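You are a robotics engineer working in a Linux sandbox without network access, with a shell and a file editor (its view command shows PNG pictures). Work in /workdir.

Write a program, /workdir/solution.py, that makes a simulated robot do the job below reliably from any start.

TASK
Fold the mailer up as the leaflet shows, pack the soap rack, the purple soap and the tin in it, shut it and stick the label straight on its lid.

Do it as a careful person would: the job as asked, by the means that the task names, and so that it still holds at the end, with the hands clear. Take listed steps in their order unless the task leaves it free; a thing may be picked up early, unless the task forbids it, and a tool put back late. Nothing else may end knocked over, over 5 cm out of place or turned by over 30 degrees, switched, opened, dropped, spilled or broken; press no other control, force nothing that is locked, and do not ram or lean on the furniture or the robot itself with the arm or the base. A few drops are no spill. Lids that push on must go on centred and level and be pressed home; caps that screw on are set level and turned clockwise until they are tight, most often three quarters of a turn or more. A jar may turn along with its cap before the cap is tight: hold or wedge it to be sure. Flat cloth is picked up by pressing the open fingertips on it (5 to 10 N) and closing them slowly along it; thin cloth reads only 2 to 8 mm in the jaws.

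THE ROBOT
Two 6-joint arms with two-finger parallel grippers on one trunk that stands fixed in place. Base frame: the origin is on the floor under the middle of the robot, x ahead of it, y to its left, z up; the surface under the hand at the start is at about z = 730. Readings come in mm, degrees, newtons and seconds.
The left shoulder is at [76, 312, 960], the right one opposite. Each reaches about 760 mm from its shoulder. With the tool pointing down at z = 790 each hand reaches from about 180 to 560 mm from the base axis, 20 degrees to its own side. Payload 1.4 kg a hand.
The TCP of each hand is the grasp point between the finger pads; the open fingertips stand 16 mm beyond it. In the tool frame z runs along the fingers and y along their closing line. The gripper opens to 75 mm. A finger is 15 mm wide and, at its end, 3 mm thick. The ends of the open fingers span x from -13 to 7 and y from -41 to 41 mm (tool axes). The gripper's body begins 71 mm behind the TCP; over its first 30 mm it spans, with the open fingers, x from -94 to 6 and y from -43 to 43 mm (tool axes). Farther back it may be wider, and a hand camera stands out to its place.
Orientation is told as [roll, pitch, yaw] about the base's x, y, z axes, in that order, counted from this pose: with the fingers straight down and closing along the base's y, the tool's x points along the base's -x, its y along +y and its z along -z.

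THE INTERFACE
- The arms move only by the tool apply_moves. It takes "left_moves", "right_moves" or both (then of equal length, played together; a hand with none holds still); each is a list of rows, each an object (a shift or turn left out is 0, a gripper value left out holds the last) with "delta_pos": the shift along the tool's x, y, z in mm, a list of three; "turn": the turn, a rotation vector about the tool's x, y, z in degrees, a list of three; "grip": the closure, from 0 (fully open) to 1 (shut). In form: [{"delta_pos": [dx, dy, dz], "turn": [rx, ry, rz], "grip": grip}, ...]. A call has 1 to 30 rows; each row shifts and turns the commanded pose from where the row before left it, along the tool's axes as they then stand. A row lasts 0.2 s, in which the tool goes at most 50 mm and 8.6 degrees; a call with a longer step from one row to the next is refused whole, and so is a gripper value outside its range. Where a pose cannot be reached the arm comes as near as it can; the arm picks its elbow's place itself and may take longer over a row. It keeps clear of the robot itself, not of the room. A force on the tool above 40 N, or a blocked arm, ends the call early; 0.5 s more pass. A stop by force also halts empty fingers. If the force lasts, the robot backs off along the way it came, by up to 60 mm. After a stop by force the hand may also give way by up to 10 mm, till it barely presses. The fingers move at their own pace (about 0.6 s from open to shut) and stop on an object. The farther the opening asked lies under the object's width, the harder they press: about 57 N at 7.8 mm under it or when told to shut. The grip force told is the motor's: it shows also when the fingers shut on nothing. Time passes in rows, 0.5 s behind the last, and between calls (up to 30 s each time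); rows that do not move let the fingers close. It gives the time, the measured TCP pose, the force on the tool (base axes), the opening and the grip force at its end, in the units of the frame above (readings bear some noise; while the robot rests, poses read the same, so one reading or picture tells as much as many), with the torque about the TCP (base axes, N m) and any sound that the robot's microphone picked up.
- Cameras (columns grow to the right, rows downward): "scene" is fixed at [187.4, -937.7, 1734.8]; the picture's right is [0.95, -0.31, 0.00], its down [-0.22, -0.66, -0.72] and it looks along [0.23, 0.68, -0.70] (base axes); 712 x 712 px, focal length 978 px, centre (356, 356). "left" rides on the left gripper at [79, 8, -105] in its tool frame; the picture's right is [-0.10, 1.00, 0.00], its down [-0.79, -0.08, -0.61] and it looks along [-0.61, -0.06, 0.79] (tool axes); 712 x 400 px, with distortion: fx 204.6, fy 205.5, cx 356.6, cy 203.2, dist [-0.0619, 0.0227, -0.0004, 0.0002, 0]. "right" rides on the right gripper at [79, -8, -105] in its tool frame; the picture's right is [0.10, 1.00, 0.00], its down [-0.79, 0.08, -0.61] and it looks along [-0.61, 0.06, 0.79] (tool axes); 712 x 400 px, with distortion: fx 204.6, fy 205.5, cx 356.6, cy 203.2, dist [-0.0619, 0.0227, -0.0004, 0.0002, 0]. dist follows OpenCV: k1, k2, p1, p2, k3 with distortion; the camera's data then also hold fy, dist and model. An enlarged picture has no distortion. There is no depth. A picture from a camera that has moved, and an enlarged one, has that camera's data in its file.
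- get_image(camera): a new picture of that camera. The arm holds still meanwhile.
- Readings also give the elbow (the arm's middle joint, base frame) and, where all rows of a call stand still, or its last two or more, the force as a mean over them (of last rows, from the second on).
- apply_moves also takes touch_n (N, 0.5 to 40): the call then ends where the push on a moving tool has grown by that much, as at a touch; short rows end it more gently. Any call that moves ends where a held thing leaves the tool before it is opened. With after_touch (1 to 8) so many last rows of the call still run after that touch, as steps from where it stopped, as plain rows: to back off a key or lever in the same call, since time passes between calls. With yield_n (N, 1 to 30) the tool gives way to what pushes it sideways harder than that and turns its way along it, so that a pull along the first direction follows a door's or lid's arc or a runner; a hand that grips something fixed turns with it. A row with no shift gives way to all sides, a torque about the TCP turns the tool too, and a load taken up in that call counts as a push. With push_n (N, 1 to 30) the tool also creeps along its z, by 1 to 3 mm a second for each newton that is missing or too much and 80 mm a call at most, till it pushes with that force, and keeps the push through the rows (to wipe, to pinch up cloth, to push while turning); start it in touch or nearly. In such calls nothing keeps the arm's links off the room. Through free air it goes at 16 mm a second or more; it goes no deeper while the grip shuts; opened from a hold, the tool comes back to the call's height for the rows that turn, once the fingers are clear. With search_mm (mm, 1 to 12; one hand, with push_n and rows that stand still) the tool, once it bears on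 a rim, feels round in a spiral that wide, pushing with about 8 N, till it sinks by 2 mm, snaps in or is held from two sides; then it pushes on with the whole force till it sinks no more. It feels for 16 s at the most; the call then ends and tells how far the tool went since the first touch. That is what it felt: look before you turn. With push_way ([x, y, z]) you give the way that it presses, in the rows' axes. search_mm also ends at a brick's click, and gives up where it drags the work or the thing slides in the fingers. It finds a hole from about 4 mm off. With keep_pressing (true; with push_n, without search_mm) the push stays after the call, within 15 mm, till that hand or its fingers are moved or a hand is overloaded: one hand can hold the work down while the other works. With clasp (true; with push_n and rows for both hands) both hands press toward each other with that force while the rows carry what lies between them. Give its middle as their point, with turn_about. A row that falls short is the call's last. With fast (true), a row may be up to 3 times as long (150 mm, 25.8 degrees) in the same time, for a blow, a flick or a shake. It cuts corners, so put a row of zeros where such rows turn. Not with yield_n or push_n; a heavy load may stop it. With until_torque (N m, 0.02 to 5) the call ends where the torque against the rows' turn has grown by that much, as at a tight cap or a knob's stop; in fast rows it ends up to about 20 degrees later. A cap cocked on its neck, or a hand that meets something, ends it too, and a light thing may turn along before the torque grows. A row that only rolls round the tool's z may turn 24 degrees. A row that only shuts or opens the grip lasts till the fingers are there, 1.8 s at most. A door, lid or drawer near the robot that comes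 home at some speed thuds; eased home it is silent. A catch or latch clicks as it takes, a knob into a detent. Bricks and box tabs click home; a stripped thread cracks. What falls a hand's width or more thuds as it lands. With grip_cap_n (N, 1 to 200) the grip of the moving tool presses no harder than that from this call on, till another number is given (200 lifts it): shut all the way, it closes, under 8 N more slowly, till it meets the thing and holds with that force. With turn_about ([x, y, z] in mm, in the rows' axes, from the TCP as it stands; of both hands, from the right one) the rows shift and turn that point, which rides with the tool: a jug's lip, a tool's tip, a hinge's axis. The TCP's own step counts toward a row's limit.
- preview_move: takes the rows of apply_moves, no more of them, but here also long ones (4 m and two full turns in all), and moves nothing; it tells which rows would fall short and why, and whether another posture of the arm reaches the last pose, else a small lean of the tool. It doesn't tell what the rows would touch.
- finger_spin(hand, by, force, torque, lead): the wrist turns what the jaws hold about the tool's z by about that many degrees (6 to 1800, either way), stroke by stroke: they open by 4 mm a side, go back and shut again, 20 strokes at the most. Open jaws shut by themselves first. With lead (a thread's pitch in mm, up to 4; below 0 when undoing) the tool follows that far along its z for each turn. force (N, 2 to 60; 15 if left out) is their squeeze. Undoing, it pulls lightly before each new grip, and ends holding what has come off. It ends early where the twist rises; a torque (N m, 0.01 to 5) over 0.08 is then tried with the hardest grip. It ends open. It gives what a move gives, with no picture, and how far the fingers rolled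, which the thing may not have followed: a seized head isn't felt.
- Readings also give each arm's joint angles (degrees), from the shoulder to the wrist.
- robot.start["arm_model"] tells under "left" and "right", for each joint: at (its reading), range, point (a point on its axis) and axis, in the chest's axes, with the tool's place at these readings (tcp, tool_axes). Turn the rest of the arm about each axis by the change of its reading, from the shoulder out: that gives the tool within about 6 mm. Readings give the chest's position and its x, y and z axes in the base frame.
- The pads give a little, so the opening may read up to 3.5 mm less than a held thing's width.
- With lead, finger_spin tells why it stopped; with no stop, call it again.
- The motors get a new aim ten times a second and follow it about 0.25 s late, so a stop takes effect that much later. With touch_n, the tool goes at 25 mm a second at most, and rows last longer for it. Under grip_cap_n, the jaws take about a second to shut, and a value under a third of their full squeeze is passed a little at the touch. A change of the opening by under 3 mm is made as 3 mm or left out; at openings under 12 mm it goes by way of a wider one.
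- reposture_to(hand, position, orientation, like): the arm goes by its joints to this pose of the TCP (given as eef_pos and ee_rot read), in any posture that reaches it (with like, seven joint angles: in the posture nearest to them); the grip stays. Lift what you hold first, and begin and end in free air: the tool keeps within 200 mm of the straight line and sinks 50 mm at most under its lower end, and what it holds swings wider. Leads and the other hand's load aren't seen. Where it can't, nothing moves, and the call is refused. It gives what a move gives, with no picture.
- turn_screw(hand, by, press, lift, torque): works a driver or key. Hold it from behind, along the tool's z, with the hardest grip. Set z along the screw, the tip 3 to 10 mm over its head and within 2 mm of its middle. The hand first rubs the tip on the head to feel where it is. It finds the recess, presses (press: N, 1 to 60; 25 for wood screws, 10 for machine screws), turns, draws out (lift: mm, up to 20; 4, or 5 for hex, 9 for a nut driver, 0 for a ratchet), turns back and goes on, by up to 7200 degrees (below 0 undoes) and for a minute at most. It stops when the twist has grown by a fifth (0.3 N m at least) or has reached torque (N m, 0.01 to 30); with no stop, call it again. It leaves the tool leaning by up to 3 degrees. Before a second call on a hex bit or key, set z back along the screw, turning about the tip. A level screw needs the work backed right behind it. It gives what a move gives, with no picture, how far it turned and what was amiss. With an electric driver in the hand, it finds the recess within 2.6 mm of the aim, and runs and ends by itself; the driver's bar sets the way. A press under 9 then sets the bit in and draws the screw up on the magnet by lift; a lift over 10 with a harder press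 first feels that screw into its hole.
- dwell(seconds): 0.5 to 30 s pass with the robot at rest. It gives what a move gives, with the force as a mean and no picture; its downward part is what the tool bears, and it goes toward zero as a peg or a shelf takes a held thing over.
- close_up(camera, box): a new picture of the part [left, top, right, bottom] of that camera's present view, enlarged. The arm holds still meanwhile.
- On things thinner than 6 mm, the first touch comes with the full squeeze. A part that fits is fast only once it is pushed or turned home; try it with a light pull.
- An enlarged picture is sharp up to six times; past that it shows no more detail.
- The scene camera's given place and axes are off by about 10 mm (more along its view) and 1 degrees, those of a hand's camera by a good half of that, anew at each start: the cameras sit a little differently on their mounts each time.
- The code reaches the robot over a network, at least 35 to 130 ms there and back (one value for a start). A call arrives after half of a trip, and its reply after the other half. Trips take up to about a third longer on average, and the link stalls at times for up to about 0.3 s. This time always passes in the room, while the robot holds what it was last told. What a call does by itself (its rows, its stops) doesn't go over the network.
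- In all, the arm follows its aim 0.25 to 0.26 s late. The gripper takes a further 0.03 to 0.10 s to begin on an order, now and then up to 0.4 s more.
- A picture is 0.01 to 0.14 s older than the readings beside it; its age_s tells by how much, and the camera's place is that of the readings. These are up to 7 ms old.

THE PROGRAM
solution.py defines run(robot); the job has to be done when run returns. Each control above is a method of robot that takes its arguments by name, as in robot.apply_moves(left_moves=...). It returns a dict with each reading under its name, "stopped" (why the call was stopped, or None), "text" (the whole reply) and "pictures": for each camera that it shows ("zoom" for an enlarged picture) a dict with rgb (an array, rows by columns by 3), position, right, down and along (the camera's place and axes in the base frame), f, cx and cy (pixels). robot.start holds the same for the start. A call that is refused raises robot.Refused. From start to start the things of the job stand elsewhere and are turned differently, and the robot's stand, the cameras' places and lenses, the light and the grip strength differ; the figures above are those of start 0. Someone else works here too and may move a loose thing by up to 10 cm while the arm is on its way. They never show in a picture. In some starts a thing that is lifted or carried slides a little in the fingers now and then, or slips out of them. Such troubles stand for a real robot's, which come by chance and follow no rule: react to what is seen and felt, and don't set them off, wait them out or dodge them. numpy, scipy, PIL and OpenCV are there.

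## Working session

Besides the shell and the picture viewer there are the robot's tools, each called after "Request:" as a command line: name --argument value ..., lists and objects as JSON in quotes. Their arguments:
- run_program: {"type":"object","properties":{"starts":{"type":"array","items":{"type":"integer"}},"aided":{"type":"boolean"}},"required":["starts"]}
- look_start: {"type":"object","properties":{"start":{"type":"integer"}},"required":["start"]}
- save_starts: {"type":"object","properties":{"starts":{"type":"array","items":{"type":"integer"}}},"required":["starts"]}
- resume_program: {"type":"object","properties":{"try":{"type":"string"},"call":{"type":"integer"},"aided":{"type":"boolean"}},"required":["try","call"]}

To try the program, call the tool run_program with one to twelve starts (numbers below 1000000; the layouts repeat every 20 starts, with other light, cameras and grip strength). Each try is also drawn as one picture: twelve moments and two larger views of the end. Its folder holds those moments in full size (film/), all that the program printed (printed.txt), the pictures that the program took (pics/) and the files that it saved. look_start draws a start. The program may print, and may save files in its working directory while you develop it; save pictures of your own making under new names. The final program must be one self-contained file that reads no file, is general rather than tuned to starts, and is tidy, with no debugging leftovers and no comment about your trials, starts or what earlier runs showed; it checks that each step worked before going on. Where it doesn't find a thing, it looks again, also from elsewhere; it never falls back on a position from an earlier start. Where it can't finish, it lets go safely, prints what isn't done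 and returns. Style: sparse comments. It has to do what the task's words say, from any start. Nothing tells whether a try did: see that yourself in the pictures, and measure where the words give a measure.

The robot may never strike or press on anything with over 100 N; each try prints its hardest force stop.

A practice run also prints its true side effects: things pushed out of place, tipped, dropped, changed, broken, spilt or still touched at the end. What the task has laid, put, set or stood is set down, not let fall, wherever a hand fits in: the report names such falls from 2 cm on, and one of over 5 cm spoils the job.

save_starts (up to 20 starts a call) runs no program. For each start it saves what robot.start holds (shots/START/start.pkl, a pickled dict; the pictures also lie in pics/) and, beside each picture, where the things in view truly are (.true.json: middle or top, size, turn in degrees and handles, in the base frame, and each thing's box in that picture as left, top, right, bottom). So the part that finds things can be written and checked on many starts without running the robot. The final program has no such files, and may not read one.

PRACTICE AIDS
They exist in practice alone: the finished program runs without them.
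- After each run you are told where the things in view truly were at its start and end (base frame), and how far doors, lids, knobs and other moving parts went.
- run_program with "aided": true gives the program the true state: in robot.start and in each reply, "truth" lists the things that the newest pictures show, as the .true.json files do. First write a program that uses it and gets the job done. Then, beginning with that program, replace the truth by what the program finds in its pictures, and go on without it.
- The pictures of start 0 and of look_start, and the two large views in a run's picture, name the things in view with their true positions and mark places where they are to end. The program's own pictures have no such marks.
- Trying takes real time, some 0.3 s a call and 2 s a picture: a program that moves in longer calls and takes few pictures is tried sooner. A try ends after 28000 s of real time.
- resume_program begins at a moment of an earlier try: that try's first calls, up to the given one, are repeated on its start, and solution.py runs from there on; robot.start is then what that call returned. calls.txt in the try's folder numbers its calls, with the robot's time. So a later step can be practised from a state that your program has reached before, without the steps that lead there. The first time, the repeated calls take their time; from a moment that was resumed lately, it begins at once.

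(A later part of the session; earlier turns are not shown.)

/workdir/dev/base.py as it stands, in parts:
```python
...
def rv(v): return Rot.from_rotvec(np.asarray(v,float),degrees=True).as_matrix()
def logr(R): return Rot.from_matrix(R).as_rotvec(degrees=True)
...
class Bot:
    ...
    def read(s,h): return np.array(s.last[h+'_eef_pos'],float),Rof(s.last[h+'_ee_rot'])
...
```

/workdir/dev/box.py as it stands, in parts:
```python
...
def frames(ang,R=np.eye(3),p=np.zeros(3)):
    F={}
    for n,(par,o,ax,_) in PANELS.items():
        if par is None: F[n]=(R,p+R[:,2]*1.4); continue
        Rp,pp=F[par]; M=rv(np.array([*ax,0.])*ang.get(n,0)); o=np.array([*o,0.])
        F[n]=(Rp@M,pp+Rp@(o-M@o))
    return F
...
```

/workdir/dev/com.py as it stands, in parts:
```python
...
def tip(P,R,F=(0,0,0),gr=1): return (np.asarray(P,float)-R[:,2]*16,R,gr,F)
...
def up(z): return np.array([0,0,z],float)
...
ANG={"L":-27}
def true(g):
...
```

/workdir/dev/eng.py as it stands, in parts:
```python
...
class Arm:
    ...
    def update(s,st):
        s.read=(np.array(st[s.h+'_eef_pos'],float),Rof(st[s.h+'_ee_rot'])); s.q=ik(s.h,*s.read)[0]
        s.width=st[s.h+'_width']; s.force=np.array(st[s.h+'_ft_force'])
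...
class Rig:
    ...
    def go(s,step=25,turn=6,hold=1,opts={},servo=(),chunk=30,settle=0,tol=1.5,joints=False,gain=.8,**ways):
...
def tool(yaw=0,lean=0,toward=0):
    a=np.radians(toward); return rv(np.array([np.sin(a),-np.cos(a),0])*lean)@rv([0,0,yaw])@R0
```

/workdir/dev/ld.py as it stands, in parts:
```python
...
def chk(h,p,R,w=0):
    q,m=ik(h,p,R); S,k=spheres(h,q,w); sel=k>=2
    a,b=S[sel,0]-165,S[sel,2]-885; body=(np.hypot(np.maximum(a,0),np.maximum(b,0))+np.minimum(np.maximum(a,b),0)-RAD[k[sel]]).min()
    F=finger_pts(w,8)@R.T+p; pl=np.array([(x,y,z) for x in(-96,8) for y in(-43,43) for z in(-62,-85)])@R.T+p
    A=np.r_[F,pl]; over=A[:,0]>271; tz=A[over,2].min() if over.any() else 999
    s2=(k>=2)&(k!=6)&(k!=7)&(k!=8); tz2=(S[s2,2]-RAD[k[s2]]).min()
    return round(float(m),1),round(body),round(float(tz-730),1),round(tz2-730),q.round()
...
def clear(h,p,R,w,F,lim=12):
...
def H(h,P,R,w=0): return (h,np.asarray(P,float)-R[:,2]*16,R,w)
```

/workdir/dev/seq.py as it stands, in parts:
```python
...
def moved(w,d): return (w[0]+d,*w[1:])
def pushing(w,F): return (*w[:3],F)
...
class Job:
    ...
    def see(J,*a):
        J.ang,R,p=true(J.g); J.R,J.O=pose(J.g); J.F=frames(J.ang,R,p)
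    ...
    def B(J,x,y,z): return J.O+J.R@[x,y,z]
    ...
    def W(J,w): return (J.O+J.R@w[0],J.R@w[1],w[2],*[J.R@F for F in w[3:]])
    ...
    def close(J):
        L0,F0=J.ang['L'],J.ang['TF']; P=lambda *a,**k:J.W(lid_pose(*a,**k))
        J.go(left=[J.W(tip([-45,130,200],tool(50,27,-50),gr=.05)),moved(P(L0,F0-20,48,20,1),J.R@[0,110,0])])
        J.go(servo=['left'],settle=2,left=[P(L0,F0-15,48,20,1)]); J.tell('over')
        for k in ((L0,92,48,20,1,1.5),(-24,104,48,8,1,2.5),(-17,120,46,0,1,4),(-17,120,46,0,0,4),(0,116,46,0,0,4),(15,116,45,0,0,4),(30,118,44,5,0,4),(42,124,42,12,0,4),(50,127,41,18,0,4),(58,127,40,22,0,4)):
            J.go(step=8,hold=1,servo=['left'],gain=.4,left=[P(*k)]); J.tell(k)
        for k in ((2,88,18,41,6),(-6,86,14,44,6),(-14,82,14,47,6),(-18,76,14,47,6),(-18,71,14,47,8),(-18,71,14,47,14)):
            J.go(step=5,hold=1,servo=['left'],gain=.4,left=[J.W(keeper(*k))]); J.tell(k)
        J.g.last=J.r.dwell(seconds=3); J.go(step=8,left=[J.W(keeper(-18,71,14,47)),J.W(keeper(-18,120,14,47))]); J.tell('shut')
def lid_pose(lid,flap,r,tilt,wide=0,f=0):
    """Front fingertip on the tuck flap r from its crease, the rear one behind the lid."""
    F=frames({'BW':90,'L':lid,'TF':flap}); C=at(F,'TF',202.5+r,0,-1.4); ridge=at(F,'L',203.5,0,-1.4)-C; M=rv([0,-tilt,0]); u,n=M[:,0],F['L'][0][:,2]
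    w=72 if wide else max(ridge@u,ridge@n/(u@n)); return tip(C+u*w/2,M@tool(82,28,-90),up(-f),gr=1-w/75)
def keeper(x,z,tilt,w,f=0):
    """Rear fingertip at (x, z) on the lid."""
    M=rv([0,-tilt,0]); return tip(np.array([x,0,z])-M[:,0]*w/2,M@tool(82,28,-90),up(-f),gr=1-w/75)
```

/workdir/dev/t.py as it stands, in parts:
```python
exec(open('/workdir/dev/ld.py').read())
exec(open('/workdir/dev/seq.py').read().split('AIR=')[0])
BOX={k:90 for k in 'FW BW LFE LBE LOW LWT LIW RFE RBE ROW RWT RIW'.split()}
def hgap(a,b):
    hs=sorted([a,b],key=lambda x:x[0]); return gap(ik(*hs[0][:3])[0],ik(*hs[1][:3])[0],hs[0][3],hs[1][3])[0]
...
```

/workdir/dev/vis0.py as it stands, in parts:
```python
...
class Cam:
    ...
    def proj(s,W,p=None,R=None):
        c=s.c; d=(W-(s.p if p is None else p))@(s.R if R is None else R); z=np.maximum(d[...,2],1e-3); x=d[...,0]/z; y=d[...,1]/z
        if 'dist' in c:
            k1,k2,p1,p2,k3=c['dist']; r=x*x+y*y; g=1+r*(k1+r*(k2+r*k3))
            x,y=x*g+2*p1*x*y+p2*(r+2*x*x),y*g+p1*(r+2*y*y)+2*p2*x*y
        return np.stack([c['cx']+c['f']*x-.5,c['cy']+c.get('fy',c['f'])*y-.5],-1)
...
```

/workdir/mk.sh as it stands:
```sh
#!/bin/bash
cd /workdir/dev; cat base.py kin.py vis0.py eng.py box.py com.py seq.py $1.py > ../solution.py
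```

Request:
resume_program --try "055_start1" --call 349 --aided true

```text
start 1: the program ran to its end; ended at 606 s after 25 calls; force stops 0; side effects: none; picture: runs/056_start1/film.png
truly, at the start (base frame, mm): mailer middle [452.0, -55.0, 731.0], turned -89.0 degrees; soap rack middle [564.0, 272.0, 750.0], turned -83.0 degrees; mailer inside top [456.0, -55.0, 733.0], turned -89.0 degrees; purple soap middle [397.0, 243.0, 750.0], turned -76.0 degrees; tin middle [480.0, 258.0, 750.0], turned -90.0 degrees; label middle [453.0, -390.0, 806.0], turned -90.0 degrees; mailer right front ear middle [375.0, -157.0, 731.0], turned to -0.0 degrees (shut 90.0, open 0.0); mailer front wall middle [372.0, -57.0, 731.0], turned to -0.0 degrees (shut 90.0, open 0.0); mailer right outer wall middle [454.0, -173.0, 731.0], turned to -0.0 degrees (shut 90.0, open 0.0); mailer right wall top middle [455.0, -211.0, 731.0], turned to -0.0 degrees (shut 90.0, open 0.0); mailer left front ear middle [371.0, 43.0, 731.0], turned to -0.0 degrees (shut 90.0, open 0.0); mailer right inner wall middle [456.0, -248.0, 731.0], turned to -0.0 degrees (shut 90.0, open 0.0); mailer right back ear middle [532.0, -154.0, 731.0], turned to 0.0 degrees (shut 90.0, open 0.0); mailer back wall middle [532.0, -54.0, 731.0], turned to -0.0 degrees (shut 90.0, open 0.0); mailer left outer wall middle [449.0, 63.0, 731.0], turned to -0.0 degrees (shut 90.0, open 0.0); mailer left wall top middle [449.0, 100.0, 731.0], turned to 0.0 degrees (shut 90.0, open 0.0)
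truly, at the end (base frame, mm): mailer middle [381.0, 45.0, 731.0], turned -107.0 degrees; soap rack middle [386.0, 43.0, 741.0], turned -17.0 degrees; mailer inside top [384.0, 44.0, 733.0], turned -107.0 degrees; purple soap middle [387.0, 42.0, 757.0], turned -17.0 degrees; tin middle [387.0, 45.0, 774.0], turned -26.0 degrees; label middle [453.0, -390.0, 806.0], turned -90.0 degrees; mailer tuck flap middle [348.0, 55.0, 824.0], turned to 111.5 degrees (shut 90.0, open 0.0); mailer lid middle [389.0, 42.0, 827.0], turned to 51.9 degrees (shut 90.0, open 0.0); mailer left lid wing middle [397.0, 115.0, 806.0], turned to 90.9 degrees (shut 90.0, open 0.0); mailer left wall top middle [404.0, 122.0, 801.0], turned to 88.4 degrees (shut 90.0, open 0.0); mailer front wall middle [337.0, 58.0, 766.0], turned to 90.1 degrees (shut 90.0, open 0.0); mailer right lid wing middle [355.0, -23.0, 806.0], turned to 88.5 degrees (shut 90.0, open 0.0); mailer right wall top middle [357.0, -32.0, 800.0], turned to 94.5 degrees (shut 90.0, open 0.0); mailer back wall middle [423.0, 32.0, 766.0], turned to 91.0 degrees (shut 90.0, open 0.0); mailer left inner wall middle [403.0, 118.0, 767.0], turned to 91.0 degrees (shut 90.0, open 0.0); mailer left front ear middle [380.0, 129.0, 764.0], turned to 89.4 degrees (shut 90.0, open 0.0)
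truly, parts that move: mailer right front ear turns from 90 (shut) to 0 (open) degrees: -0 at the start, -0 to -0 on the way, -0 at the end; mailer front wall turns from 90 (shut) to 0 (open) degrees: -0 at the start, -0 to 90.3 on the way, 90.1 at the end; mailer right outer wall turns from 90 (shut) to 0 (open) degrees: -0 at the start, -0 to 89.6 on the way, 89.6 at the end; mailer right wall top turns from 90 (shut) to 0 (open) degrees: -0 at the start, -0 to 94.5 on the way, 94.5 at the end; mailer left front ear turns from 90 (shut) to 0 (open) degrees: -0 at the start, -0 to 89.4 on the way, 89.4 at the end; mailer right inner wall turns from 90 (shut) to 0 (open) degrees: -0 at the start, -0 to 84.9 on the way, 84.9 at the end; mailer right back ear turns from 90 (shut) to 0 (open) degrees: 0 at the start, 0 to 89.4 on the way, 89.4 at the end; mailer back wall turns from 90 (shut) to 0 (open) degrees: -0 at the start, -0 to 91.1 on the way, 91 at the end
over L-37 TF82 W91,88 err [-0.  1. -1.] w 71.3 box [ 0.  0. -0.] [0. 0. 0.] F [ 7. -2. -1.]
(-36.9, 92, 48, 20, 1, 1.5) L-36 TF99 W91,88 err [-2.  1. -4.] w 71.3 box [ 0.  0. -0.] [0. 0. 0.] F [ 9. -2.  2.]
(-24, 104, 48, 8, 1, 2.5) L-22 TF112 W91,88 err [ 0.  2. -5.] w 71.3 box [ 0.  0. -0.] [0. 0. 0.] F [-8.  3.  1.]
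(-17, 120, 46, 0, 1, 4) L-19 TF131 W91,88 err [-1.  4. -8.] w 71.3 box [ 0.  0. -0.] [0. 0. 0.] F [-7.  3.  1.]
(-17, 120, 46, 0, 0, 4) L-19 TF130 W91,88 err [ 1.  2. -5.] w 46.4 box [ 0.  0. -0.] [0. 0. 0.] F [ 9. -2.  1.]
(0, 116, 46, 0, 0, 4) L-2 TF123 W91,88 err [-1.  2. -3.] w 43.5 box [ 0.  0. -0.] [0. 0. 0.] F [ 8. -1.  2.]
(15, 116, 45, 0, 0, 4) L10 TF123 W91,88 err [ 0.  2. -1.] w 43.5 box [ 0.  0. -0.] [0. 0. 0.] F [ 9. -2.  1.]
(30, 118, 44, 5, 0, 4) L25 TF123 W91,88 err [-1.  1.  3.] w 43.5 box [ 0.  0. -0.] [0. 0. 0.] F [6. 1. 1.]
(42, 124, 42, 12, 0, 4) L30 TF131 W91,88 err [1. 1. 4.] w 42.6 box [-1.  1. -0.] [0. 0. 0.] F [4. 0. 3.]
(50, 127, 41, 18, 0, 4) L38 TF134 W91,88 err [-1.  0.  3.] w 41.5 box [-2.  1. -0.] [ 0.  0. -1.] F [5. 0. 3.]
(58, 127, 40, 22, 0, 4) L45 TF135 W91,88 err [-1. -0.  4.] w 41.8 box [-2.  1. -0.] [ 0.  0. -1.] F [4. 1. 3.]
(2, 88, 18, 41, 6) L45 TF136 W91,88 err [10. -1.  5.] w 41.2 box [-2.  1. -0.] [ 0.  0. -3.] F [-2.  2.  7.]
(-6, 86, 14, 44, 6) L50 TF134 W91,88 err [13. -1.  5.] w 42.3 box [-6.  2. -0.] [ 0.  0. -3.] F [-2.  2.  6.]
(-14, 82, 14, 47, 6) L64 TF127 W91,89 err [ 5. -1.  3.] w 45.5 box [-18.   1.  -0.] [ 0.  0. -2.] F [ 7. -1.  4.]
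(-18, 76, 14, 47, 6) L68 TF127 W91,89 err [ 7. -1.  5.] w 45.8 box [-18.   1.  -0.] [ 0.  0. -2.] F [2. 2. 9.]
(-18, 71, 14, 47, 8) L71 TF126 W91,89 err [ 6. -1.  7.] w 46.1 box [-18.   1.  -0.] [ 0.  0. -2.] F [ 0.  2. 14.]
(-18, 71, 14, 47, 14) L72 TF126 W91,89 err [ 2. -0.  4.] w 46.4 box [-18.   1.  -0.] [ 0.  0. -2.] F [-2.  2. 20.]
shut L52 TF112 W91,88 err [ 2. -0.  2.] w 45.2 box [-16.   0.  -0.] [ 0.  0. -3.] F [-1.  0. -4.]
```

```bash
cd /workdir && ls runs/056_start1/film runs/056_start1/pics 2>/dev/null; sed -n '350,380p' runs/056_start1/calls.txt | tr '\n' ' '
```

```text
runs/056_start1/film:
00_520s.png
01_520s.png
02_548s.png
03_548s.png
04_548s.png
05_548s.png
06_577s.png
07_577s.png
08_577s.png
09_577s.png
10_606s.png
11_606s.png
350 567.3 s reposture_to 351 568.0 s reposture_to 352 574.6 s apply_moves 353 575.4 s apply_moves 354 577.1 s apply_moves 355 577.9 s apply_moves 356 578.7 s apply_moves 357 580.0 s apply_moves 358 581.6 s apply_moves 359 583.0 s apply_moves 360 584.2 s apply_moves 361 585.8 s apply_moves 362 587.2 s apply_moves 363 588.5 s apply_moves 364 590.2 s apply_moves 365 591.4 s apply_moves 366 592.5 s apply_moves 367 593.7 s apply_moves 368 594.8 s apply_moves 369 596.2 s apply_moves 370 597.4 s apply_moves 371 598.3 s apply_moves 372 599.5 s apply_moves 373 603.0 s dwell 374 606.0 s apply_moves 
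```

View /workdir/runs/056_start1/film.png

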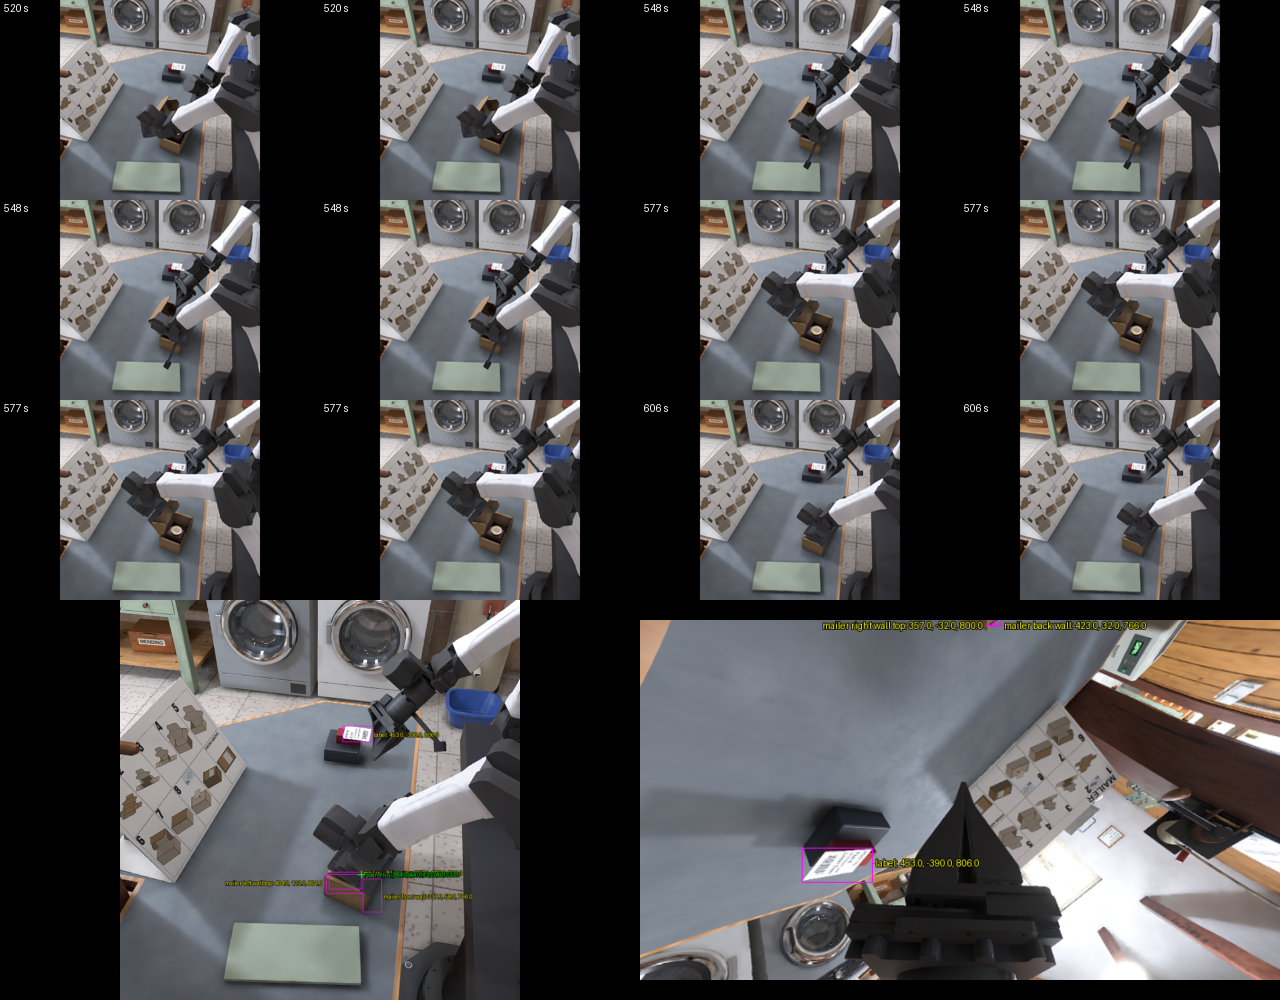

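```bash
cd /workdir && cat > dev/e43.py <<'E'
def run(robot):
    J=Job(robot); ANG.update(L=-37,TF=82,BW=89.3); J.see(); J.Rr.grip=1
    J.go(joints=True,right=[J.W(tip([-10,-190,50],tool(80,25,80),gr=0))])
    tell=J.tell
    def t2(tag):
        tell(tag); a,R,p=true(J.g); q,T=J.L.pose; w=J.L.width
        print('    tips',[((q+T@[0,s*w/2,16]-p)@R).round().tolist() for s in (1,-1)],logr(T@J.L.goal[1].T).round())
        if tag[0] in (30,58,-6,-18): 
            c=Cam(robot.get_image(camera='right')['pictures']['right']) if not hasattr(J,'c') else J.c; J.c=c; u,v=c.proj(J.B(0,0,90)); robot.close_up(camera='right',box=[int(u-90),max(0,int(v-75)),int(u+90),int(v+75)])
    J.tell=t2
    try: J.close()
    except SystemExit as e: print(e)
E
./mk.sh e43; python3 - <<'E'
exec(open('/workdir/dev/t.py').read().split('def test')[0])
R=rv([0,0,-14]);O=np.array([397,41,730.]); w=tip([-10,-190,50],tool(80,25,80)); print(chk('right',O+R@w[0],R@w[1],75))
E
```

```text
(41.7, 107, 47.3, 123, array([ 25.,  16., 133.,  11.,  74., -38.]))
```

Request:
resume_program --try "055_start1" --call 349 --aided true

```text
start 1: the program ran to its end; ended at 610 s after 32 calls; force stops 0; side effects: none; picture: runs/057_start1/film.png
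truly, at the start (base frame, mm): mailer middle [452.0, -55.0, 731.0], turned -89.0 degrees; soap rack middle [564.0, 272.0, 750.0], turned -83.0 degrees; mailer inside top [456.0, -55.0, 733.0], turned -89.0 degrees; purple soap middle [397.0, 243.0, 750.0], turned -76.0 degrees; tin middle [480.0, 258.0, 750.0], turned -90.0 degrees; label middle [453.0, -390.0, 806.0], turned -90.0 degrees; mailer right front ear middle [375.0, -157.0, 731.0], turned to -0.0 degrees (shut 90.0, open 0.0); mailer front wall middle [372.0, -57.0, 731.0], turned to -0.0 degrees (shut 90.0, open 0.0); mailer right outer wall middle [454.0, -173.0, 731.0], turned to -0.0 degrees (shut 90.0, open 0.0); mailer right wall top middle [455.0, -211.0, 731.0], turned to -0.0 degrees (shut 90.0, open 0.0); mailer left front ear middle [371.0, 43.0, 731.0], turned to -0.0 degrees (shut 90.0, open 0.0); mailer right inner wall middle [456.0, -248.0, 731.0], turned to -0.0 degrees (shut 90.0, open 0.0); mailer right back ear middle [532.0, -154.0, 731.0], turned to 0.0 degrees (shut 90.0, open 0.0); mailer back wall middle [532.0, -54.0, 731.0], turned to -0.0 degrees (shut 90.0, open 0.0); mailer left outer wall middle [449.0, 63.0, 731.0], turned to -0.0 degrees (shut 90.0, open 0.0); mailer left wall top middle [449.0, 100.0, 731.0], turned to 0.0 degrees (shut 90.0, open 0.0)
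truly, at the end (base frame, mm): mailer middle [383.0, 44.0, 731.0], turned -106.0 degrees; soap rack middle [387.0, 43.0, 741.0], turned -15.0 degrees; purple soap middle [388.0, 42.0, 757.0], turned -15.0 degrees; tin middle [386.0, 45.0, 774.0], turned -25.0 degrees; label middle [453.0, -390.0, 806.0], turned -90.0 degrees; mailer tuck flap middle [349.0, 53.0, 818.0], turned to 110.9 degrees (shut 90.0, open 0.0); mailer lid middle [390.0, 42.0, 824.0], turned to 55.9 degrees (shut 90.0, open 0.0); mailer left lid wing middle [398.0, 114.0, 803.0], turned to 90.9 degrees (shut 90.0, open 0.0); mailer front wall middle [340.0, 56.0, 766.0], turned to 90.2 degrees (shut 90.0, open 0.0); mailer left wall top middle [405.0, 121.0, 801.0], turned to 88.4 degrees (shut 90.0, open 0.0); mailer right lid wing middle [359.0, -25.0, 803.0], turned to 88.6 degrees (shut 90.0, open 0.0); mailer right wall top middle [362.0, -34.0, 800.0], turned to 94.5 degrees (shut 90.0, open 0.0); mailer right outer wall middle [361.0, -37.0, 766.0], turned to 89.6 degrees (shut 90.0, open 0.0); mailer right back ear middle [386.0, -40.0, 764.0], turned to 89.4 degrees (shut 90.0, open 0.0); mailer back wall middle [427.0, 32.0, 766.0], turned to 91.1 degrees (shut 90.0, open 0.0); mailer right inner wall middle [363.0, -30.0, 766.0], turned to 84.9 degrees (shut 90.0, open 0.0)
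truly, parts that move: mailer right front ear turns from 90 (shut) to 0 (open) degrees: -0 at the start, -0 to -0 on the way, -0 at the end; mailer front wall turns from 90 (shut) to 0 (open) degrees: -0 at the start, -0 to 90.3 on the way, 90.2 at the end; mailer right outer wall turns from 90 (shut) to 0 (open) degrees: -0 at the start, -0 to 89.6 on the way, 89.6 at the end; mailer right wall top turns from 90 (shut) to 0 (open) degrees: -0 at the start, -0 to 94.5 on the way, 94.5 at the end; mailer left front ear turns from 90 (shut) to 0 (open) degrees: -0 at the start, -0 to 89.4 on the way, 89.4 at the end; mailer right inner wall turns from 90 (shut) to 0 (open) degrees: -0 at the start, -0 to 84.9 on the way, 84.9 at the end; mailer right back ear turns from 90 (shut) to 0 (open) degrees: 0 at the start, 0 to 89.4 on the way, 89.4 at the end; mailer back wall turns from 90 (shut) to 0 (open) degrees: -0 at the start, -0 to 91.1 on the way, 91.1 at the end
-10.   2.   0.]
    tips [[23.0, 8.0, 135.0], [94.0, -2.0, 138.0]] [2. 1. 0.]
(-17, 120, 46, 0, 0, 4) L-19 TF131 W91,88 err [ 1.  2. -6.] w 46.7 box [ 0.  0. -0.] [0. 0. 0.] F [ 8. -3.  1.]
    tips [[28.0, 6.0, 138.0], [74.0, -0.0, 141.0]] [ 1. -0.  0.]
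(0, 116, 46, 0, 0, 4) L-3 TF123 W91,88 err [ 2.  1. -1.] w 43.5 box [ 0.  0. -0.] [0. 0. 0.] F [ 8. -1.  2.]
    tips [[5.0, 4.0, 137.0], [49.0, -1.0, 140.0]] [-0. -0.  0.]
(15, 116, 45, 0, 0, 4) L10 TF122 W91,88 err [1. 2. 0.] w 43.8 box [ 0.  0. -0.] [0. 0. 0.] F [ 8. -0.  1.]
    tips [[-11.0, 4.0, 126.0], [32.0, -1.0, 129.0]] [-0.  0.  0.]
(30, 118, 44, 5, 0, 4) L25 TF123 W91,88 err [-1.  1.  3.] w 43.8 box [ 0.  0. -0.] [0. 0. 0.] F [7. 1. 1.]
    tips [[-23.0, 4.0, 112.0], [20.0, -2.0, 118.0]] [0. 0. 0.]
(42, 124, 42, 12, 0, 4) L32 TF132 W91,88 err [1. 0. 3.] w 40.9 box [-1.  1. -0.] [0. 0. 0.] F [ 6. -1.  2.]
    tips [[-22.0, 2.0, 98.0], [17.0, -3.0, 109.0]] [-0. -0.  0.]
(50, 127, 41, 18, 0, 4) L39 TF133 W91,88 err [-0.  0.  4.] w 40.9 box [-1.  1. -0.] [0. 0. 0.] F [5. 1. 3.]
    tips [[-24.0, 2.0, 89.0], [14.0, -3.0, 104.0]] [-1.  0.  0.]
(58, 127, 40, 22, 0, 4) L46 TF134 W91,88 err [-0. -0.  5.] w 41.2 box [-1.  1. -0.] [0. 0. 0.] F [4. 1. 3.]
    tips [[-25.0, 1.0, 81.0], [12.0, -4.0, 99.0]] [-1.  0. -0.]
(2, 88, 18, 41, 6) L48 TF134 W91,88 err [ 9. -1.  6.] w 41.2 box [-1.  1. -0.] [0. 0. 0.] F [-4.  4.  8.]
    tips [[-26.0, 1.0, 79.0], [12.0, -4.0, 96.0]] [-1. -2. -0.]
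(-6, 86, 14, 44, 6) L53 TF131 W91,88 err [12. -2.  5.] w 42.3 box [-3.  0. -0.] [0. 0. 0.] F [-3.  1.  6.]
    tips [[-31.0, 1.0, 78.0], [8.0, -4.0, 93.0]] [-1. -3.  0.]
(-14, 82, 14, 47, 6) L66 TF123 W91,89 err [ 6. -1.  2.] w 45.5 box [-15.   0.  -0.] [ 0.  0. -1.] F [6. 0. 3.]
    tips [[-38.0, 0.0, 71.0], [5.0, -5.0, 87.0]] [-1. -2.  0.]
(-18, 76, 14, 47, 6) L69 TF123 W91,89 err [ 7. -1.  5.] w 45.5 box [-15.   0.  -0.] [ 0.  0. -1.] F [ 2.  2. 10.]
    tips [[-39.0, 0.0, 68.0], [3.0, -4.0, 84.0]] [-1. -2.  0.]
(-18, 71, 14, 47, 8) L71 TF123 W91,89 err [ 6. -1.  8.] w 45.8 box [-15.   0.  -0.] [ 0.  0. -1.] F [ 0.  1. 14.]
    tips [[-41.0, 0.0, 66.0], [2.0, -5.0, 81.0]] [-1. -2.  0.]
(-18, 71, 14, 47, 14) L71 TF123 W91,89 err [ 3. -1.  6.] w 46.1 box [-15.   0.  -0.] [ 0.  0. -1.] F [-1.  2. 21.]
    tips [[-45.0, 1.0, 64.0], [-1.0, -4.0, 79.0]] [-1. -1. -0.]
shut L56 TF111 W91,89 err [ 2. -1.  3.] w 48.1 box [-14.  -0.  -0.] [ 0.  0. -2.] F [-2.  0. -4.]
    tips [[-48.0, 1.0, 110.0], [-2.0, -3.0, 124.0]] [-1.  0.  0.]
```

```bash
cd /workdir && ls runs/057_start1/pics/*.png && python3 - <<'E'
import cv2,glob,numpy as np
f=sorted(glob.glob('/workdir/runs/057_start1/pics/*zoom*.png')); ims=[cv2.imread(x) for x in f]; print([i.shape for i in ims])
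ims=[cv2.resize(i,(420,350)) for i in ims]; ims+=[ims[0]*0]*(-len(ims)%3)
cv2.imwrite('/workdir/v/m.png',np.vstack([np.hstack(ims[i:i+3]) for i in range(0,len(ims),3)]))
E
```

```text
runs/057_start1/pics/425_right.png
runs/057_start1/pics/426_zoom.png
runs/057_start1/pics/431_zoom.png
runs/057_start1/pics/434_zoom.png
runs/057_start1/pics/437_zoom.png
runs/057_start1/pics/439_zoom.png
runs/057_start1/pics/441_zoom.png
[(398, 712, 3), (398, 712, 3), (398, 712, 3), (398, 712, 3), (398, 712, 3), (398, 712, 3)]
```

View /workdir/v/m.png

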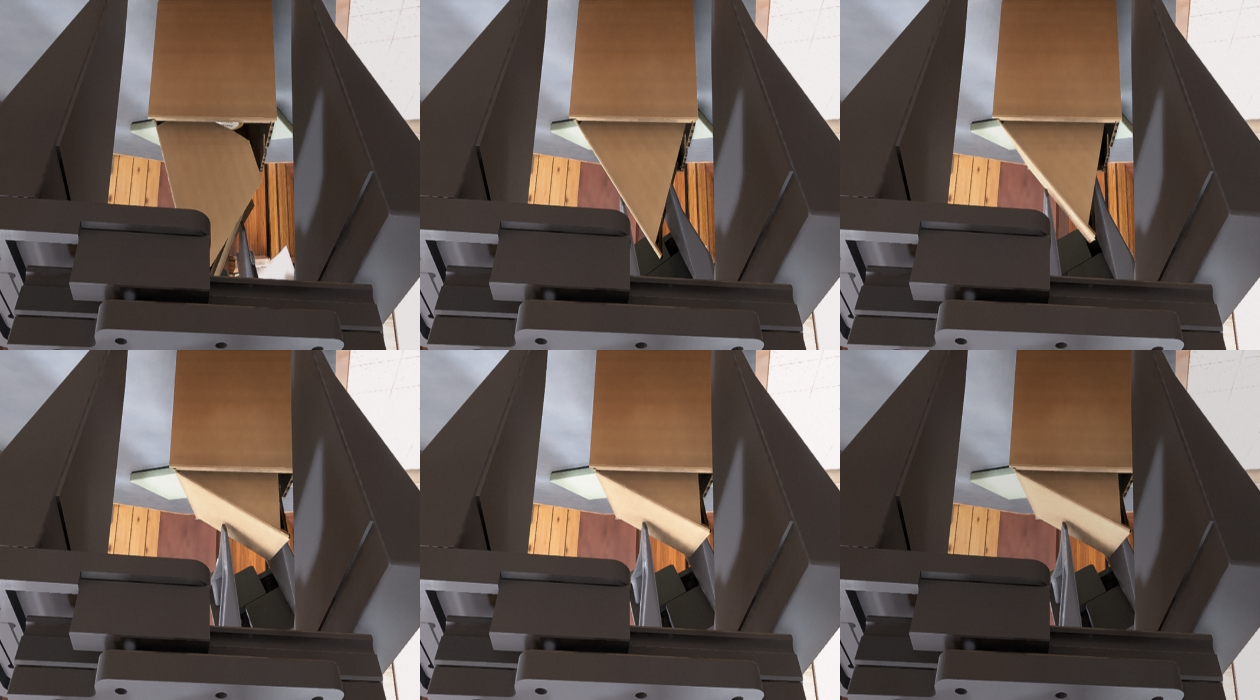

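```bash
cd /workdir
cat > dev/t2.py <<'E'
exec(open('/workdir/dev/t.py').read().split('def test')[0])
src=open('/workdir/dev/seq.py').read(); src=src[src.index('def lid_pose'):]
for ty,lean in ((82,28),(90,28),(90,36),(90,20)):
  exec(src.replace('tool(82,28','tool(%d,%d'%(ty,lean)))
  for yaw in (-14,-22):
    R=rv([0,0,yaw]);O=np.array([395,42,730.]); out=[]
    st=H('right',O+R@[-49,0,30],R@tool(75,55,40))
    for w in [lid_pose(-37,67,48,20,1),lid_pose(-17,120,46,0,1),lid_pose(15,116,45,0),lid_pose(58,127,40,22),keeper(-14,82,14,47),keeper(-18,71,14,47)]:
        hh=('left',O+R@w[0],R@w[1],75*(1-w[2])); c=chk(*hh); out.append((round(c[0]),c[1],round(hgap(hh,st))))
    print(ty,lean,yaw,out,c[4],chk(*st)[:4],clear(*st,frames(BOX,R,O)))
E
python3 dev/t2.py
```

```text
82 28 -14 [(30, 282, 131), (28, 246, 84), (29, 206, 44), (28, 146, 8), (27, 139, -3), (27, 130, -6)] [ 22.  26. 127.   8.  64.  91.] (47.7, 21, 24.2, 40) {'FW': 1}
82 28 -22 [(37, 285, 131), (19, 248, 84), (32, 211, 44), (38, 148, 8), (38, 141, -3), (38, 133, -6)] [ 20.  29. 121.  16.  62.  80.] (51.1, 20, 24.2, 40) {'FW': 1}
90 28 -14 [(22, 279, 129), (22, 244, 83), (21, 204, 43), (20, 157, 4), (19, 142, -7), (19, 138, -10)] [ 22.  26. 129.   7.  64.  99.] (47.7, 21, 24.2, 40) {'FW': 1}
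90 28 -22 [(29, 282, 129), (20, 245, 83), (30, 209, 43), (30, 159, 4), (30, 151, -7), (30, 143, -10)] [ 20.  29. 123.  15.  62.  88.] (51.1, 20, 24.2, 40) {'FW': 1}
90 36 -14 [(24, 281, 130), (24, 245, 83), (23, 205, 44), (23, 162, 12), (22, 145, -4), (22, 141, -9)] [ 19.  30. 129.   4.  55.  96.] (47.7, 21, 24.2, 40) {'FW': 1}
90 36 -22 [(32, 285, 130), (21, 247, 83), (33, 211, 44), (34, 166, 12), (34, 155, -4), (34, 151, -9)] [ 17.  33. 121.  15.  53.  84.] (51.1, 20, 24.2, 40) {'FW': 1}
90 20 -14 [(20, 277, 128), (19, 243, 83), (18, 203, 42), (17, 152, -3), (16, 138, -16), (16, 135, -15)] [ 26.  23. 128.  11.  73. 102.] (47.7, 21, 24.2, 40) {'FW': 1}
90 20 -22 [(27, 279, 128), (19, 244, 83), (26, 208, 42), (26, 151, -3), (26, 143, -16), (26, 135, -15)] [ 24.  25. 124.  16.  70.  92.] (51.1, 20, 24.2, 40) {'FW': 1}
```

```bash
cd /workdir && cat > dev/t2.py <<'E'
exec(open('/workdir/dev/t.py').read().split('def test')[0])
src=open('/workdir/dev/seq.py').read(); src=src[src.index('def lid_pose'):]
exec(src.replace('tool(82,28','tool(90,36'))
R=rv([0,0,-18]);O=np.array([395,42,730.]); F=frames(BOX,R,O); res=[]
Ls=[('left',O+R@w[0],R@w[1],75*(1-w[2])) for w in (lid_pose(58,127,40,22),keeper(-14,82,14,47),keeper(-18,71,14,47))]
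for yaw in (30,60,80,100,120):
 for lean in (45,55,65):
  for tw in (40,55,70):
   for Y in (0,-15):
    st=H('right',O+R@[-50,Y,30],R@tool(yaw,lean,tw)); c=chk(*st)
    if c[0]<8 or c[1]<10 or min(c[2],c[3])<8: continue
    cl=clear(*st,F); res.append((round(min(hgap(l,st) for l in Ls)),yaw,lean,tw,Y,c[:4],cl))
res.sort(key=lambda x:-x[0]); [print(r) for r in res[:14]]
E
python3 dev/t2.py
```

```text
(29, 30, 65, 70, -15, (15.4, 18, 23.7, 8), {'FW': -24, 'RFE': -7, 'ROW': -9, 'RWT': -3, 'RIW': -7})
(24, 30, 55, 70, -15, (36.1, 29, 24.4, 35), {'FW': -23, 'RFE': -2, 'ROW': -2, 'RWT': -2, 'RIW': -3})
(19, 30, 45, 70, -15, (44.2, 32, 25.3, 62), {'FW': -23, 'RFE': 4, 'ROW': 4, 'RWT': 3, 'RIW': 3})
(18, 30, 55, 55, -15, (36.2, 17, 24.0, 27), {'FW': -9, 'RFE': 12, 'ROW': 11, 'RWT': 11, 'RIW': 11})
(16, 60, 55, 70, -15, (36.8, 47, 23.9, 23), {'FW': -6, 'RFE': 1, 'ROW': 0, 'RWT': 2, 'RIW': 2})
(15, 30, 65, 70, 0, (18.0, 23, 23.7, 8), {'FW': -24, 'RFE': -8, 'ROW': -10, 'RWT': -3, 'RIW': -3})
(14, 100, 55, 70, -15, (36.0, 30, 24.1, 36), {'FW': -2, 'RFE': 7, 'ROW': 7, 'RWT': 4, 'RIW': 4})
(14, 120, 55, 70, -15, (35.0, 18, 25.0, 53), {'FW': -3})
(13, 30, 45, 55, -15, (44.6, 21, 24.9, 54), {'FW': -13, 'ROW': 11, 'RWT': 12})
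(13, 80, 55, 70, -15, (36.6, 40, 23.9, 25), {'FW': -2, 'RFE': 0, 'ROW': 0, 'RWT': 2, 'RIW': 2})
(11, 30, 55, 70, 0, (39.4, 33, 24.4, 35), {'FW': -23, 'RFE': 0, 'ROW': -4, 'RWT': 1, 'RIW': 0})
(10, 60, 45, 70, -15, (45.5, 59, 24.9, 51), {'FW': -8, 'RFE': 3, 'ROW': 4, 'RWT': 4, 'RIW': 4})
(10, 60, 55, 55, -15, (38.5, 34, 24.0, 24), {'FW': 0, 'ROW': 11, 'RWT': 12})
(9, 80, 55, 55, -15, (39.4, 28, 24.0, 32), {'FW': 1})
```

```bash
cd /workdir && python3 - <<'E'
s=open('dev/seq.py').read()
s=s.replace("tool(82,28,-90)","tool(90,32,-90)")
s=s.replace("for k in ((2,88,18,41,6),(-6,86,14,44,6),(-14,82,14,47,6),(-18,76,14,47,6),(-18,71,14,47,8),(-18,71,14,47,14)):","for k in ((8,87,18,41,6),(6,82,13,41,6),(3,81,8,52,6),(0,80,6,66,6),(-2,75,6,66,8),(-4,70,6,66,10),(-4,70,6,66,16)):")
s=s.replace("J.go(step=8,left=[J.W(keeper(-18,71,14,47)),J.W(keeper(-18,120,14,47))]); J.tell('shut')",
"""J.go(step=8,left=[J.W(keeper(-4,71,6,66)),J.W(keeper(-4,125,6,66))]); J.tell('shut'); J.see()
        T=tool(90,10,-90); w=J.W(tip([-30,0,70],T)); J.go(servo=['left'],settle=2,left=[moved(w,up(50))])
        for z,f in ((12,3),(4,6),(0,10),(0,18)): J.go(step=6,hold=1,servo=['left'],gain=0,left=[pushing(moved(w,up(z)),up(-f))]); J.tell((z,f))
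        J.g.last=J.r.dwell(seconds=3); J.go(step=8,left=[w,moved(w,up(60))]); J.tell('pressed')""")
open('dev/seq.py','w').write(s)
E
cat > dev/e43.py <<'E'
def run(robot):
    J=Job(robot); ANG.update(L=-37,TF=82,BW=89.3); J.see(); J.Rr.grip=1
    try: J.close()
    except SystemExit as e: print(e)
E
./mk.sh e43
```

```text
(no output)
```

Request:
resume_program --try "055_start1" --call 349 --aided true

```text
start 1: the program ran to its end; ended at 623 s after 34 calls; force stops 0; side effects: none; picture: runs/058_start1/film.png
truly, at the start (base frame, mm): mailer middle [452.0, -55.0, 731.0], turned -89.0 degrees; soap rack middle [564.0, 272.0, 750.0], turned -83.0 degrees; mailer inside top [456.0, -55.0, 733.0], turned -89.0 degrees; purple soap middle [397.0, 243.0, 750.0], turned -76.0 degrees; tin middle [480.0, 258.0, 750.0], turned -90.0 degrees; label middle [453.0, -390.0, 806.0], turned -90.0 degrees; mailer right front ear middle [375.0, -157.0, 731.0], turned to -0.0 degrees (shut 90.0, open 0.0); mailer front wall middle [372.0, -57.0, 731.0], turned to -0.0 degrees (shut 90.0, open 0.0); mailer right outer wall middle [454.0, -173.0, 731.0], turned to -0.0 degrees (shut 90.0, open 0.0); mailer right wall top middle [455.0, -211.0, 731.0], turned to -0.0 degrees (shut 90.0, open 0.0); mailer left front ear middle [371.0, 43.0, 731.0], turned to -0.0 degrees (shut 90.0, open 0.0); mailer right inner wall middle [456.0, -248.0, 731.0], turned to -0.0 degrees (shut 90.0, open 0.0); mailer right back ear middle [532.0, -154.0, 731.0], turned to 0.0 degrees (shut 90.0, open 0.0); mailer back wall middle [532.0, -54.0, 731.0], turned to -0.0 degrees (shut 90.0, open 0.0); mailer left outer wall middle [449.0, 63.0, 731.0], turned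 to -0.0 degrees (shut 90.0, open 0.0); mailer left wall top middle [449.0, 100.0, 731.0], turned to 0.0 degrees (shut 90.0, open 0.0)
truly, at the end (base frame, mm): mailer middle [381.0, 44.0, 731.0], turned -104.0 degrees; soap rack middle [386.0, 41.0, 741.0], turned -15.0 degrees; purple soap middle [387.0, 40.0, 757.0], turned -14.0 degrees; tin middle [386.0, 43.0, 774.0], turned -24.0 degrees; label middle [453.0, -390.0, 806.0], turned -90.0 degrees; mailer lid middle [382.0, 44.0, 799.0], turned to 91.1 degrees (shut 90.0, open 0.0); mailer tuck flap middle [340.0, 55.0, 766.0], turned to 88.6 degrees (shut 90.0, open 0.0); mailer left wall top middle [401.0, 122.0, 801.0], turned to 88.4 degrees (shut 90.0, open 0.0); mailer front wall middle [337.0, 55.0, 766.0], turned to 89.3 degrees (shut 90.0, open 0.0); mailer right wall top middle [361.0, -34.0, 800.0], turned to 94.5 degrees (shut 90.0, open 0.0); mailer left lid wing middle [402.0, 113.0, 774.0], turned to 90.9 degrees (shut 90.0, open 0.0); mailer right lid wing middle [366.0, -27.0, 774.0], turned to 89.1 degrees (shut 90.0, open 0.0); mailer back wall middle [425.0, 33.0, 766.0], turned to 91.1 degrees (shut 90.0, open 0.0); mailer left outer wall middle [402.0, 125.0, 766.0], turned to 89.6 degrees (shut 90.0, open 0.0); mailer right inner wall middle [362.0, -30.0, 766.0], turned to 84.9 degrees (shut 90.0, open 0.0); mailer right outer wall middle [361.0, -37.0, 766.0], turned to 89.6 degrees (shut 90.0, open 0.0)
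truly, parts that move: mailer right front ear turns from 90 (shut) to 0 (open) degrees: -0 at the start, -0 to -0 on the way, -0 at the end; mailer front wall turns from 90 (shut) to 0 (open) degrees: -0 at the start, -0 to 90.3 on the way, 89.3 at the end; mailer right outer wall turns from 90 (shut) to 0 (open) degrees: -0 at the start, -0 to 89.6 on the way, 89.6 at the end; mailer right wall top turns from 90 (shut) to 0 (open) degrees: -0 at the start, -0 to 94.5 on the way, 94.5 at the end; mailer left front ear turns from 90 (shut) to 0 (open) degrees: -0 at the start, -0 to -0 on the way, -0 at the end; mailer right inner wall turns from 90 (shut) to 0 (open) degrees: -0 at the start, -0 to 84.9 on the way, 84.9 at the end; mailer right back ear turns from 90 (shut) to 0 (open) degrees: 0 at the start, 0 to 89.4 on the way, 89.4 at the end; mailer back wall turns from 90 (shut) to 0 (open) degrees: -0 at the start, -0 to 91.2 on the way, 91.1 at the end
2 W91,88 err [ 0.  0. -0.] w 71.3 box [ 0.  0. -0.] [0. 0. 0.] F [-9.  2. -2.]
(-36.9, 92, 48, 20, 1, 1.5) L-34 TF97 W91,88 err [-1.  1. -4.] w 71.3 box [ 0.  0. -0.] [0. 0. 0.] F [ 8. -2. -1.]
(-24, 104, 48, 8, 1, 2.5) L-21 TF109 W91,88 err [ 0.  2. -5.] w 71.3 box [ 0.  0. -0.] [0. 0. 0.] F [-9.  2.  1.]
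(-17, 120, 46, 0, 1, 4) L-17 TF130 W91,88 err [-2.  4. -9.] w 71.3 box [ 0.  0. -0.] [0. 0. 0.] F [-9.  2.  2.]
(-17, 120, 46, 0, 0, 4) L-21 TF129 W91,88 err [ 1.  2. -5.] w 46.7 box [ 0.  0. -0.] [0. 0. 0.] F [ 9. -2.  0.]
(0, 116, 46, 0, 0, 4) L-4 TF123 W91,88 err [ 1.  1. -2.] w 43.5 box [ 0.  0. -0.] [0. 0. 1.] F [ 8. -1.  0.]
(15, 116, 45, 0, 0, 4) L8 TF122 W91,88 err [3. 1. 2.] w 43.8 box [ 0.  0. -0.] [0. 0. 1.] F [ 8. -1.  1.]
(30, 118, 44, 5, 0, 4) L25 TF122 W91,88 err [-0.  2.  3.] w 43.8 box [-0.  1. -0.] [0. 0. 1.] F [ 7. -0.  2.]
(42, 124, 42, 12, 0, 4) L34 TF128 W91,88 err [-1.  1.  3.] w 43.8 box [-1.  1. -0.] [0. 0. 1.] F [5. 1. 2.]
(50, 127, 41, 18, 0, 4) L40 TF133 W91,88 err [-0.  1.  4.] w 40.9 box [-2.  0. -0.] [0. 0. 1.] F [4. 1. 3.]
(58, 127, 40, 22, 0, 4) L47 TF135 W91,88 err [1. 0. 4.] w 40.9 box [-2.  0. -0.] [0. 0. 1.] F [3. 1. 5.]
(8, 87, 18, 41, 6) L49 TF136 W91,88 err [6. 0. 5.] w 41.2 box [-1.  1. -0.] [0. 0. 0.] F [-6.  3.  8.]
(6, 82, 13, 41, 6) L50 TF137 W91,88 err [10. -1.  8.] w 41.2 box [ 0.  0. -0.] [ 0.  0. -1.] F [-4.  3.  9.]
(3, 81, 8, 52, 6) L50 TF128 W91,88 err [14. -1.  6.] w 51.0 box [-1. -0. -0.] [ 0.  0. -1.] F [-1.  1.  8.]
(0, 80, 6, 66, 6) L54 TF114 W91,88 err [ 6. -2.  4.] w 64.7 box [-15.  -1.  -0.] [ 0.  0. -1.] F [ 6. -1.  4.]
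(-2, 75, 6, 66, 8) L74 TF105 W91,89 err [ 3. -1.  1.] w 64.7 box [-15.  -1.  -0.] [ 0.  0. -1.] F [ 0.  2. 11.]
(-4, 70, 6, 66, 10) L77 TF103 W91,89 err [ 5. -1.  5.] w 64.7 box [-15.  -1.  -0.] [ 0.  0. -1.] F [ 1.  1. 17.]
(-4, 70, 6, 66, 16) L77 TF103 W91,89 err [ 1. -1.  2.] w 64.7 box [-15.  -1.  -0.] [ 0.  0. -1.] F [ 0.  0. 22.]
shut L61 TF109 W91,89 err [1. 0. 2.] w 67.3 box [-16.  -1.  -0.] [0. 0. 0.] F [ 0.  1. -5.]
(12, 3) L85 TF94 W91,89 err [-7.  2. -5.] w 0.0 box [ 0.  0. -0.] [0. 0. 0.] F [2. 1. 5.]
(4, 6) L92 TF88 W91,89 err [-8.  2. -7.] w 0.0 box [ 0.  0. -0.] [0. 0. 0.] F [-0.  0.  8.]
(0, 10) L92 TF88 W91,89 err [-8.  3. -3.] w 0.0 box [ 0.  0. -0.] [0. 0. 0.] F [ 0.  0. 15.]
(0, 18) L92 TF88 W91,89 err [-10.   3.  -5.] w 0.0 box [ 0.  0. -0.] [0. 0. 0.] F [ 0.  0. 20.]
pressed L91 TF89 W91,89 err [1. 1. 0.] w 0.0 box [ 0.  0. -0.] [0. 0. 0.] F [-1.  0. -4.]
```

```bash
cd /workdir
tail -1 runs/058_start1/calls.txt; python3 - <<'E'
import json,glob
for s in (0,1,2,3):
    for f in glob.glob('/workdir/shots/%d/**/*scene*.true.json'%s,recursive=True):
        d=json.load(open(f)); d=d if isinstance(d,list) else d.get('things',d)
        print(s,[x for x in d if 'label' in x['name'] or 'feed' in x['name']])
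E
cat > dev/e44.py <<'E'
def run(robot):
    J=Job(robot); J.see()
    for k,w in enumerate((tip([400,-390,850],tool(0,10,0),gr=0),tip([390,-390,812],tool(0,45,0),gr=0),tip([430,-290,800],tool(-80,40,-80),gr=0))):
        J.go(joints=True,right=[w]); c=Cam(robot.get_image(camera='right')['pictures']['right']); u,v=c.proj(np.array([460,-390,800.])); robot.close_up(camera='right',box=[int(u-110),max(0,int(v-65)),int(u+110),int(v+65)])
E
./mk.sh e44; python3 - <<'E'
exec(open('/workdir/dev/t.py').read().split('def test')[0])
for w in (tip([400,-390,850],tool(0,10,0),gr=0),tip([390,-390,812],tool(0,45,0),gr=0),tip([430,-290,800],tool(-80,40,-80),gr=0)): print(chk('right',w[0],w[1],75))
for lean in (50,60,70,80,90):
  for yaw in (90,-90):
    w=tip([425,-390,805],tool(yaw,lean,0)); print(lean,yaw,chk('right',w[0],w[1],10))
E
```

```text
383 622.6 s apply_moves
0 [{'name': 'label', 'centre': [437.0, -395.0, 806.0], 'size': [60.0, 75.0, 0.0], 'yaw': -87.0, 'tilt': 0, 'foot_top_z': [805.0, 806.0], 'box': [367, 537, 450, 602]}]
1 [{'name': 'label', 'centre': [453.0, -390.0, 806.0], 'size': [60.0, 75.0, 0.0], 'yaw': -90.0, 'tilt': 0, 'foot_top_z': [805.0, 806.0], 'box': [396, 224, 444, 252]}]
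2 [{'name': 'label', 'centre': [453.0, -390.0, 806.0], 'size': [60.0, 75.0, 0.0], 'yaw': -90.0, 'tilt': 0, 'foot_top_z': [805.0, 806.0], 'box': [391, 563, 482, 639]}]
3 [{'name': 'label', 'centre': [436.0, -388.0, 806.0], 'size': [60.0, 75.0, 0.0], 'yaw': -94.0, 'tilt': 0, 'foot_top_z': [805.0, 806.0], 'box': [411, 250, 433, 261]}]
(43.7, 137, 119.2, 212, array([-14.,  22., 104.,  44.,  88., -14.]))
(24.5, 51, 77.1, 103, array([-21.,   5., 151., -18.,  75., -15.]))
(22.1, 195, 65.6, 105, array([ 15.,  33., 105.,  46., 130.,  96.]))
50 90 (15.9, 73, 69.8, 120, array([-12.,  18., 159., -46.,  81., -97.]))
50 -90 (24.3, 78, 69.8, 120, array([-31.,  21., 151., -37.,  67.,  69.]))
60 90 (10.6, 28, 69.0, 103, array([-13.,  31., 164., -75.,  79., -96.]))
60 -90 (18.9, 35, 69.0, 103, array([-33.,  30., 156., -62.,  62.,  72.]))
70 90 (-17.3, -13, 61.3, 85, array([ -13.,   51.,  165., -105.,   77.,  -95.]))
70 -90 (-0.8, -6, 61.3, 85, array([-35.,  45., 158., -89.,  58.,  77.]))
80 90 (-41.5, -27, 46.2, 65, array([ -14.,   69.,  161., -130.,   76.,  -92.]))
80 -90 (-25.8, -20, 46.2, 65, array([ -36.,   62.,  154., -114.,   55.,   83.]))
90 90 (-57.4, -31, 32.0, 42, array([ -14.,   83.,  153., -145.,   76.,  -90.]))
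90 -90 (-45.0, -24, 32.0, 42, array([ -36.,   76.,  147., -133.,   54.,   90.]))
```

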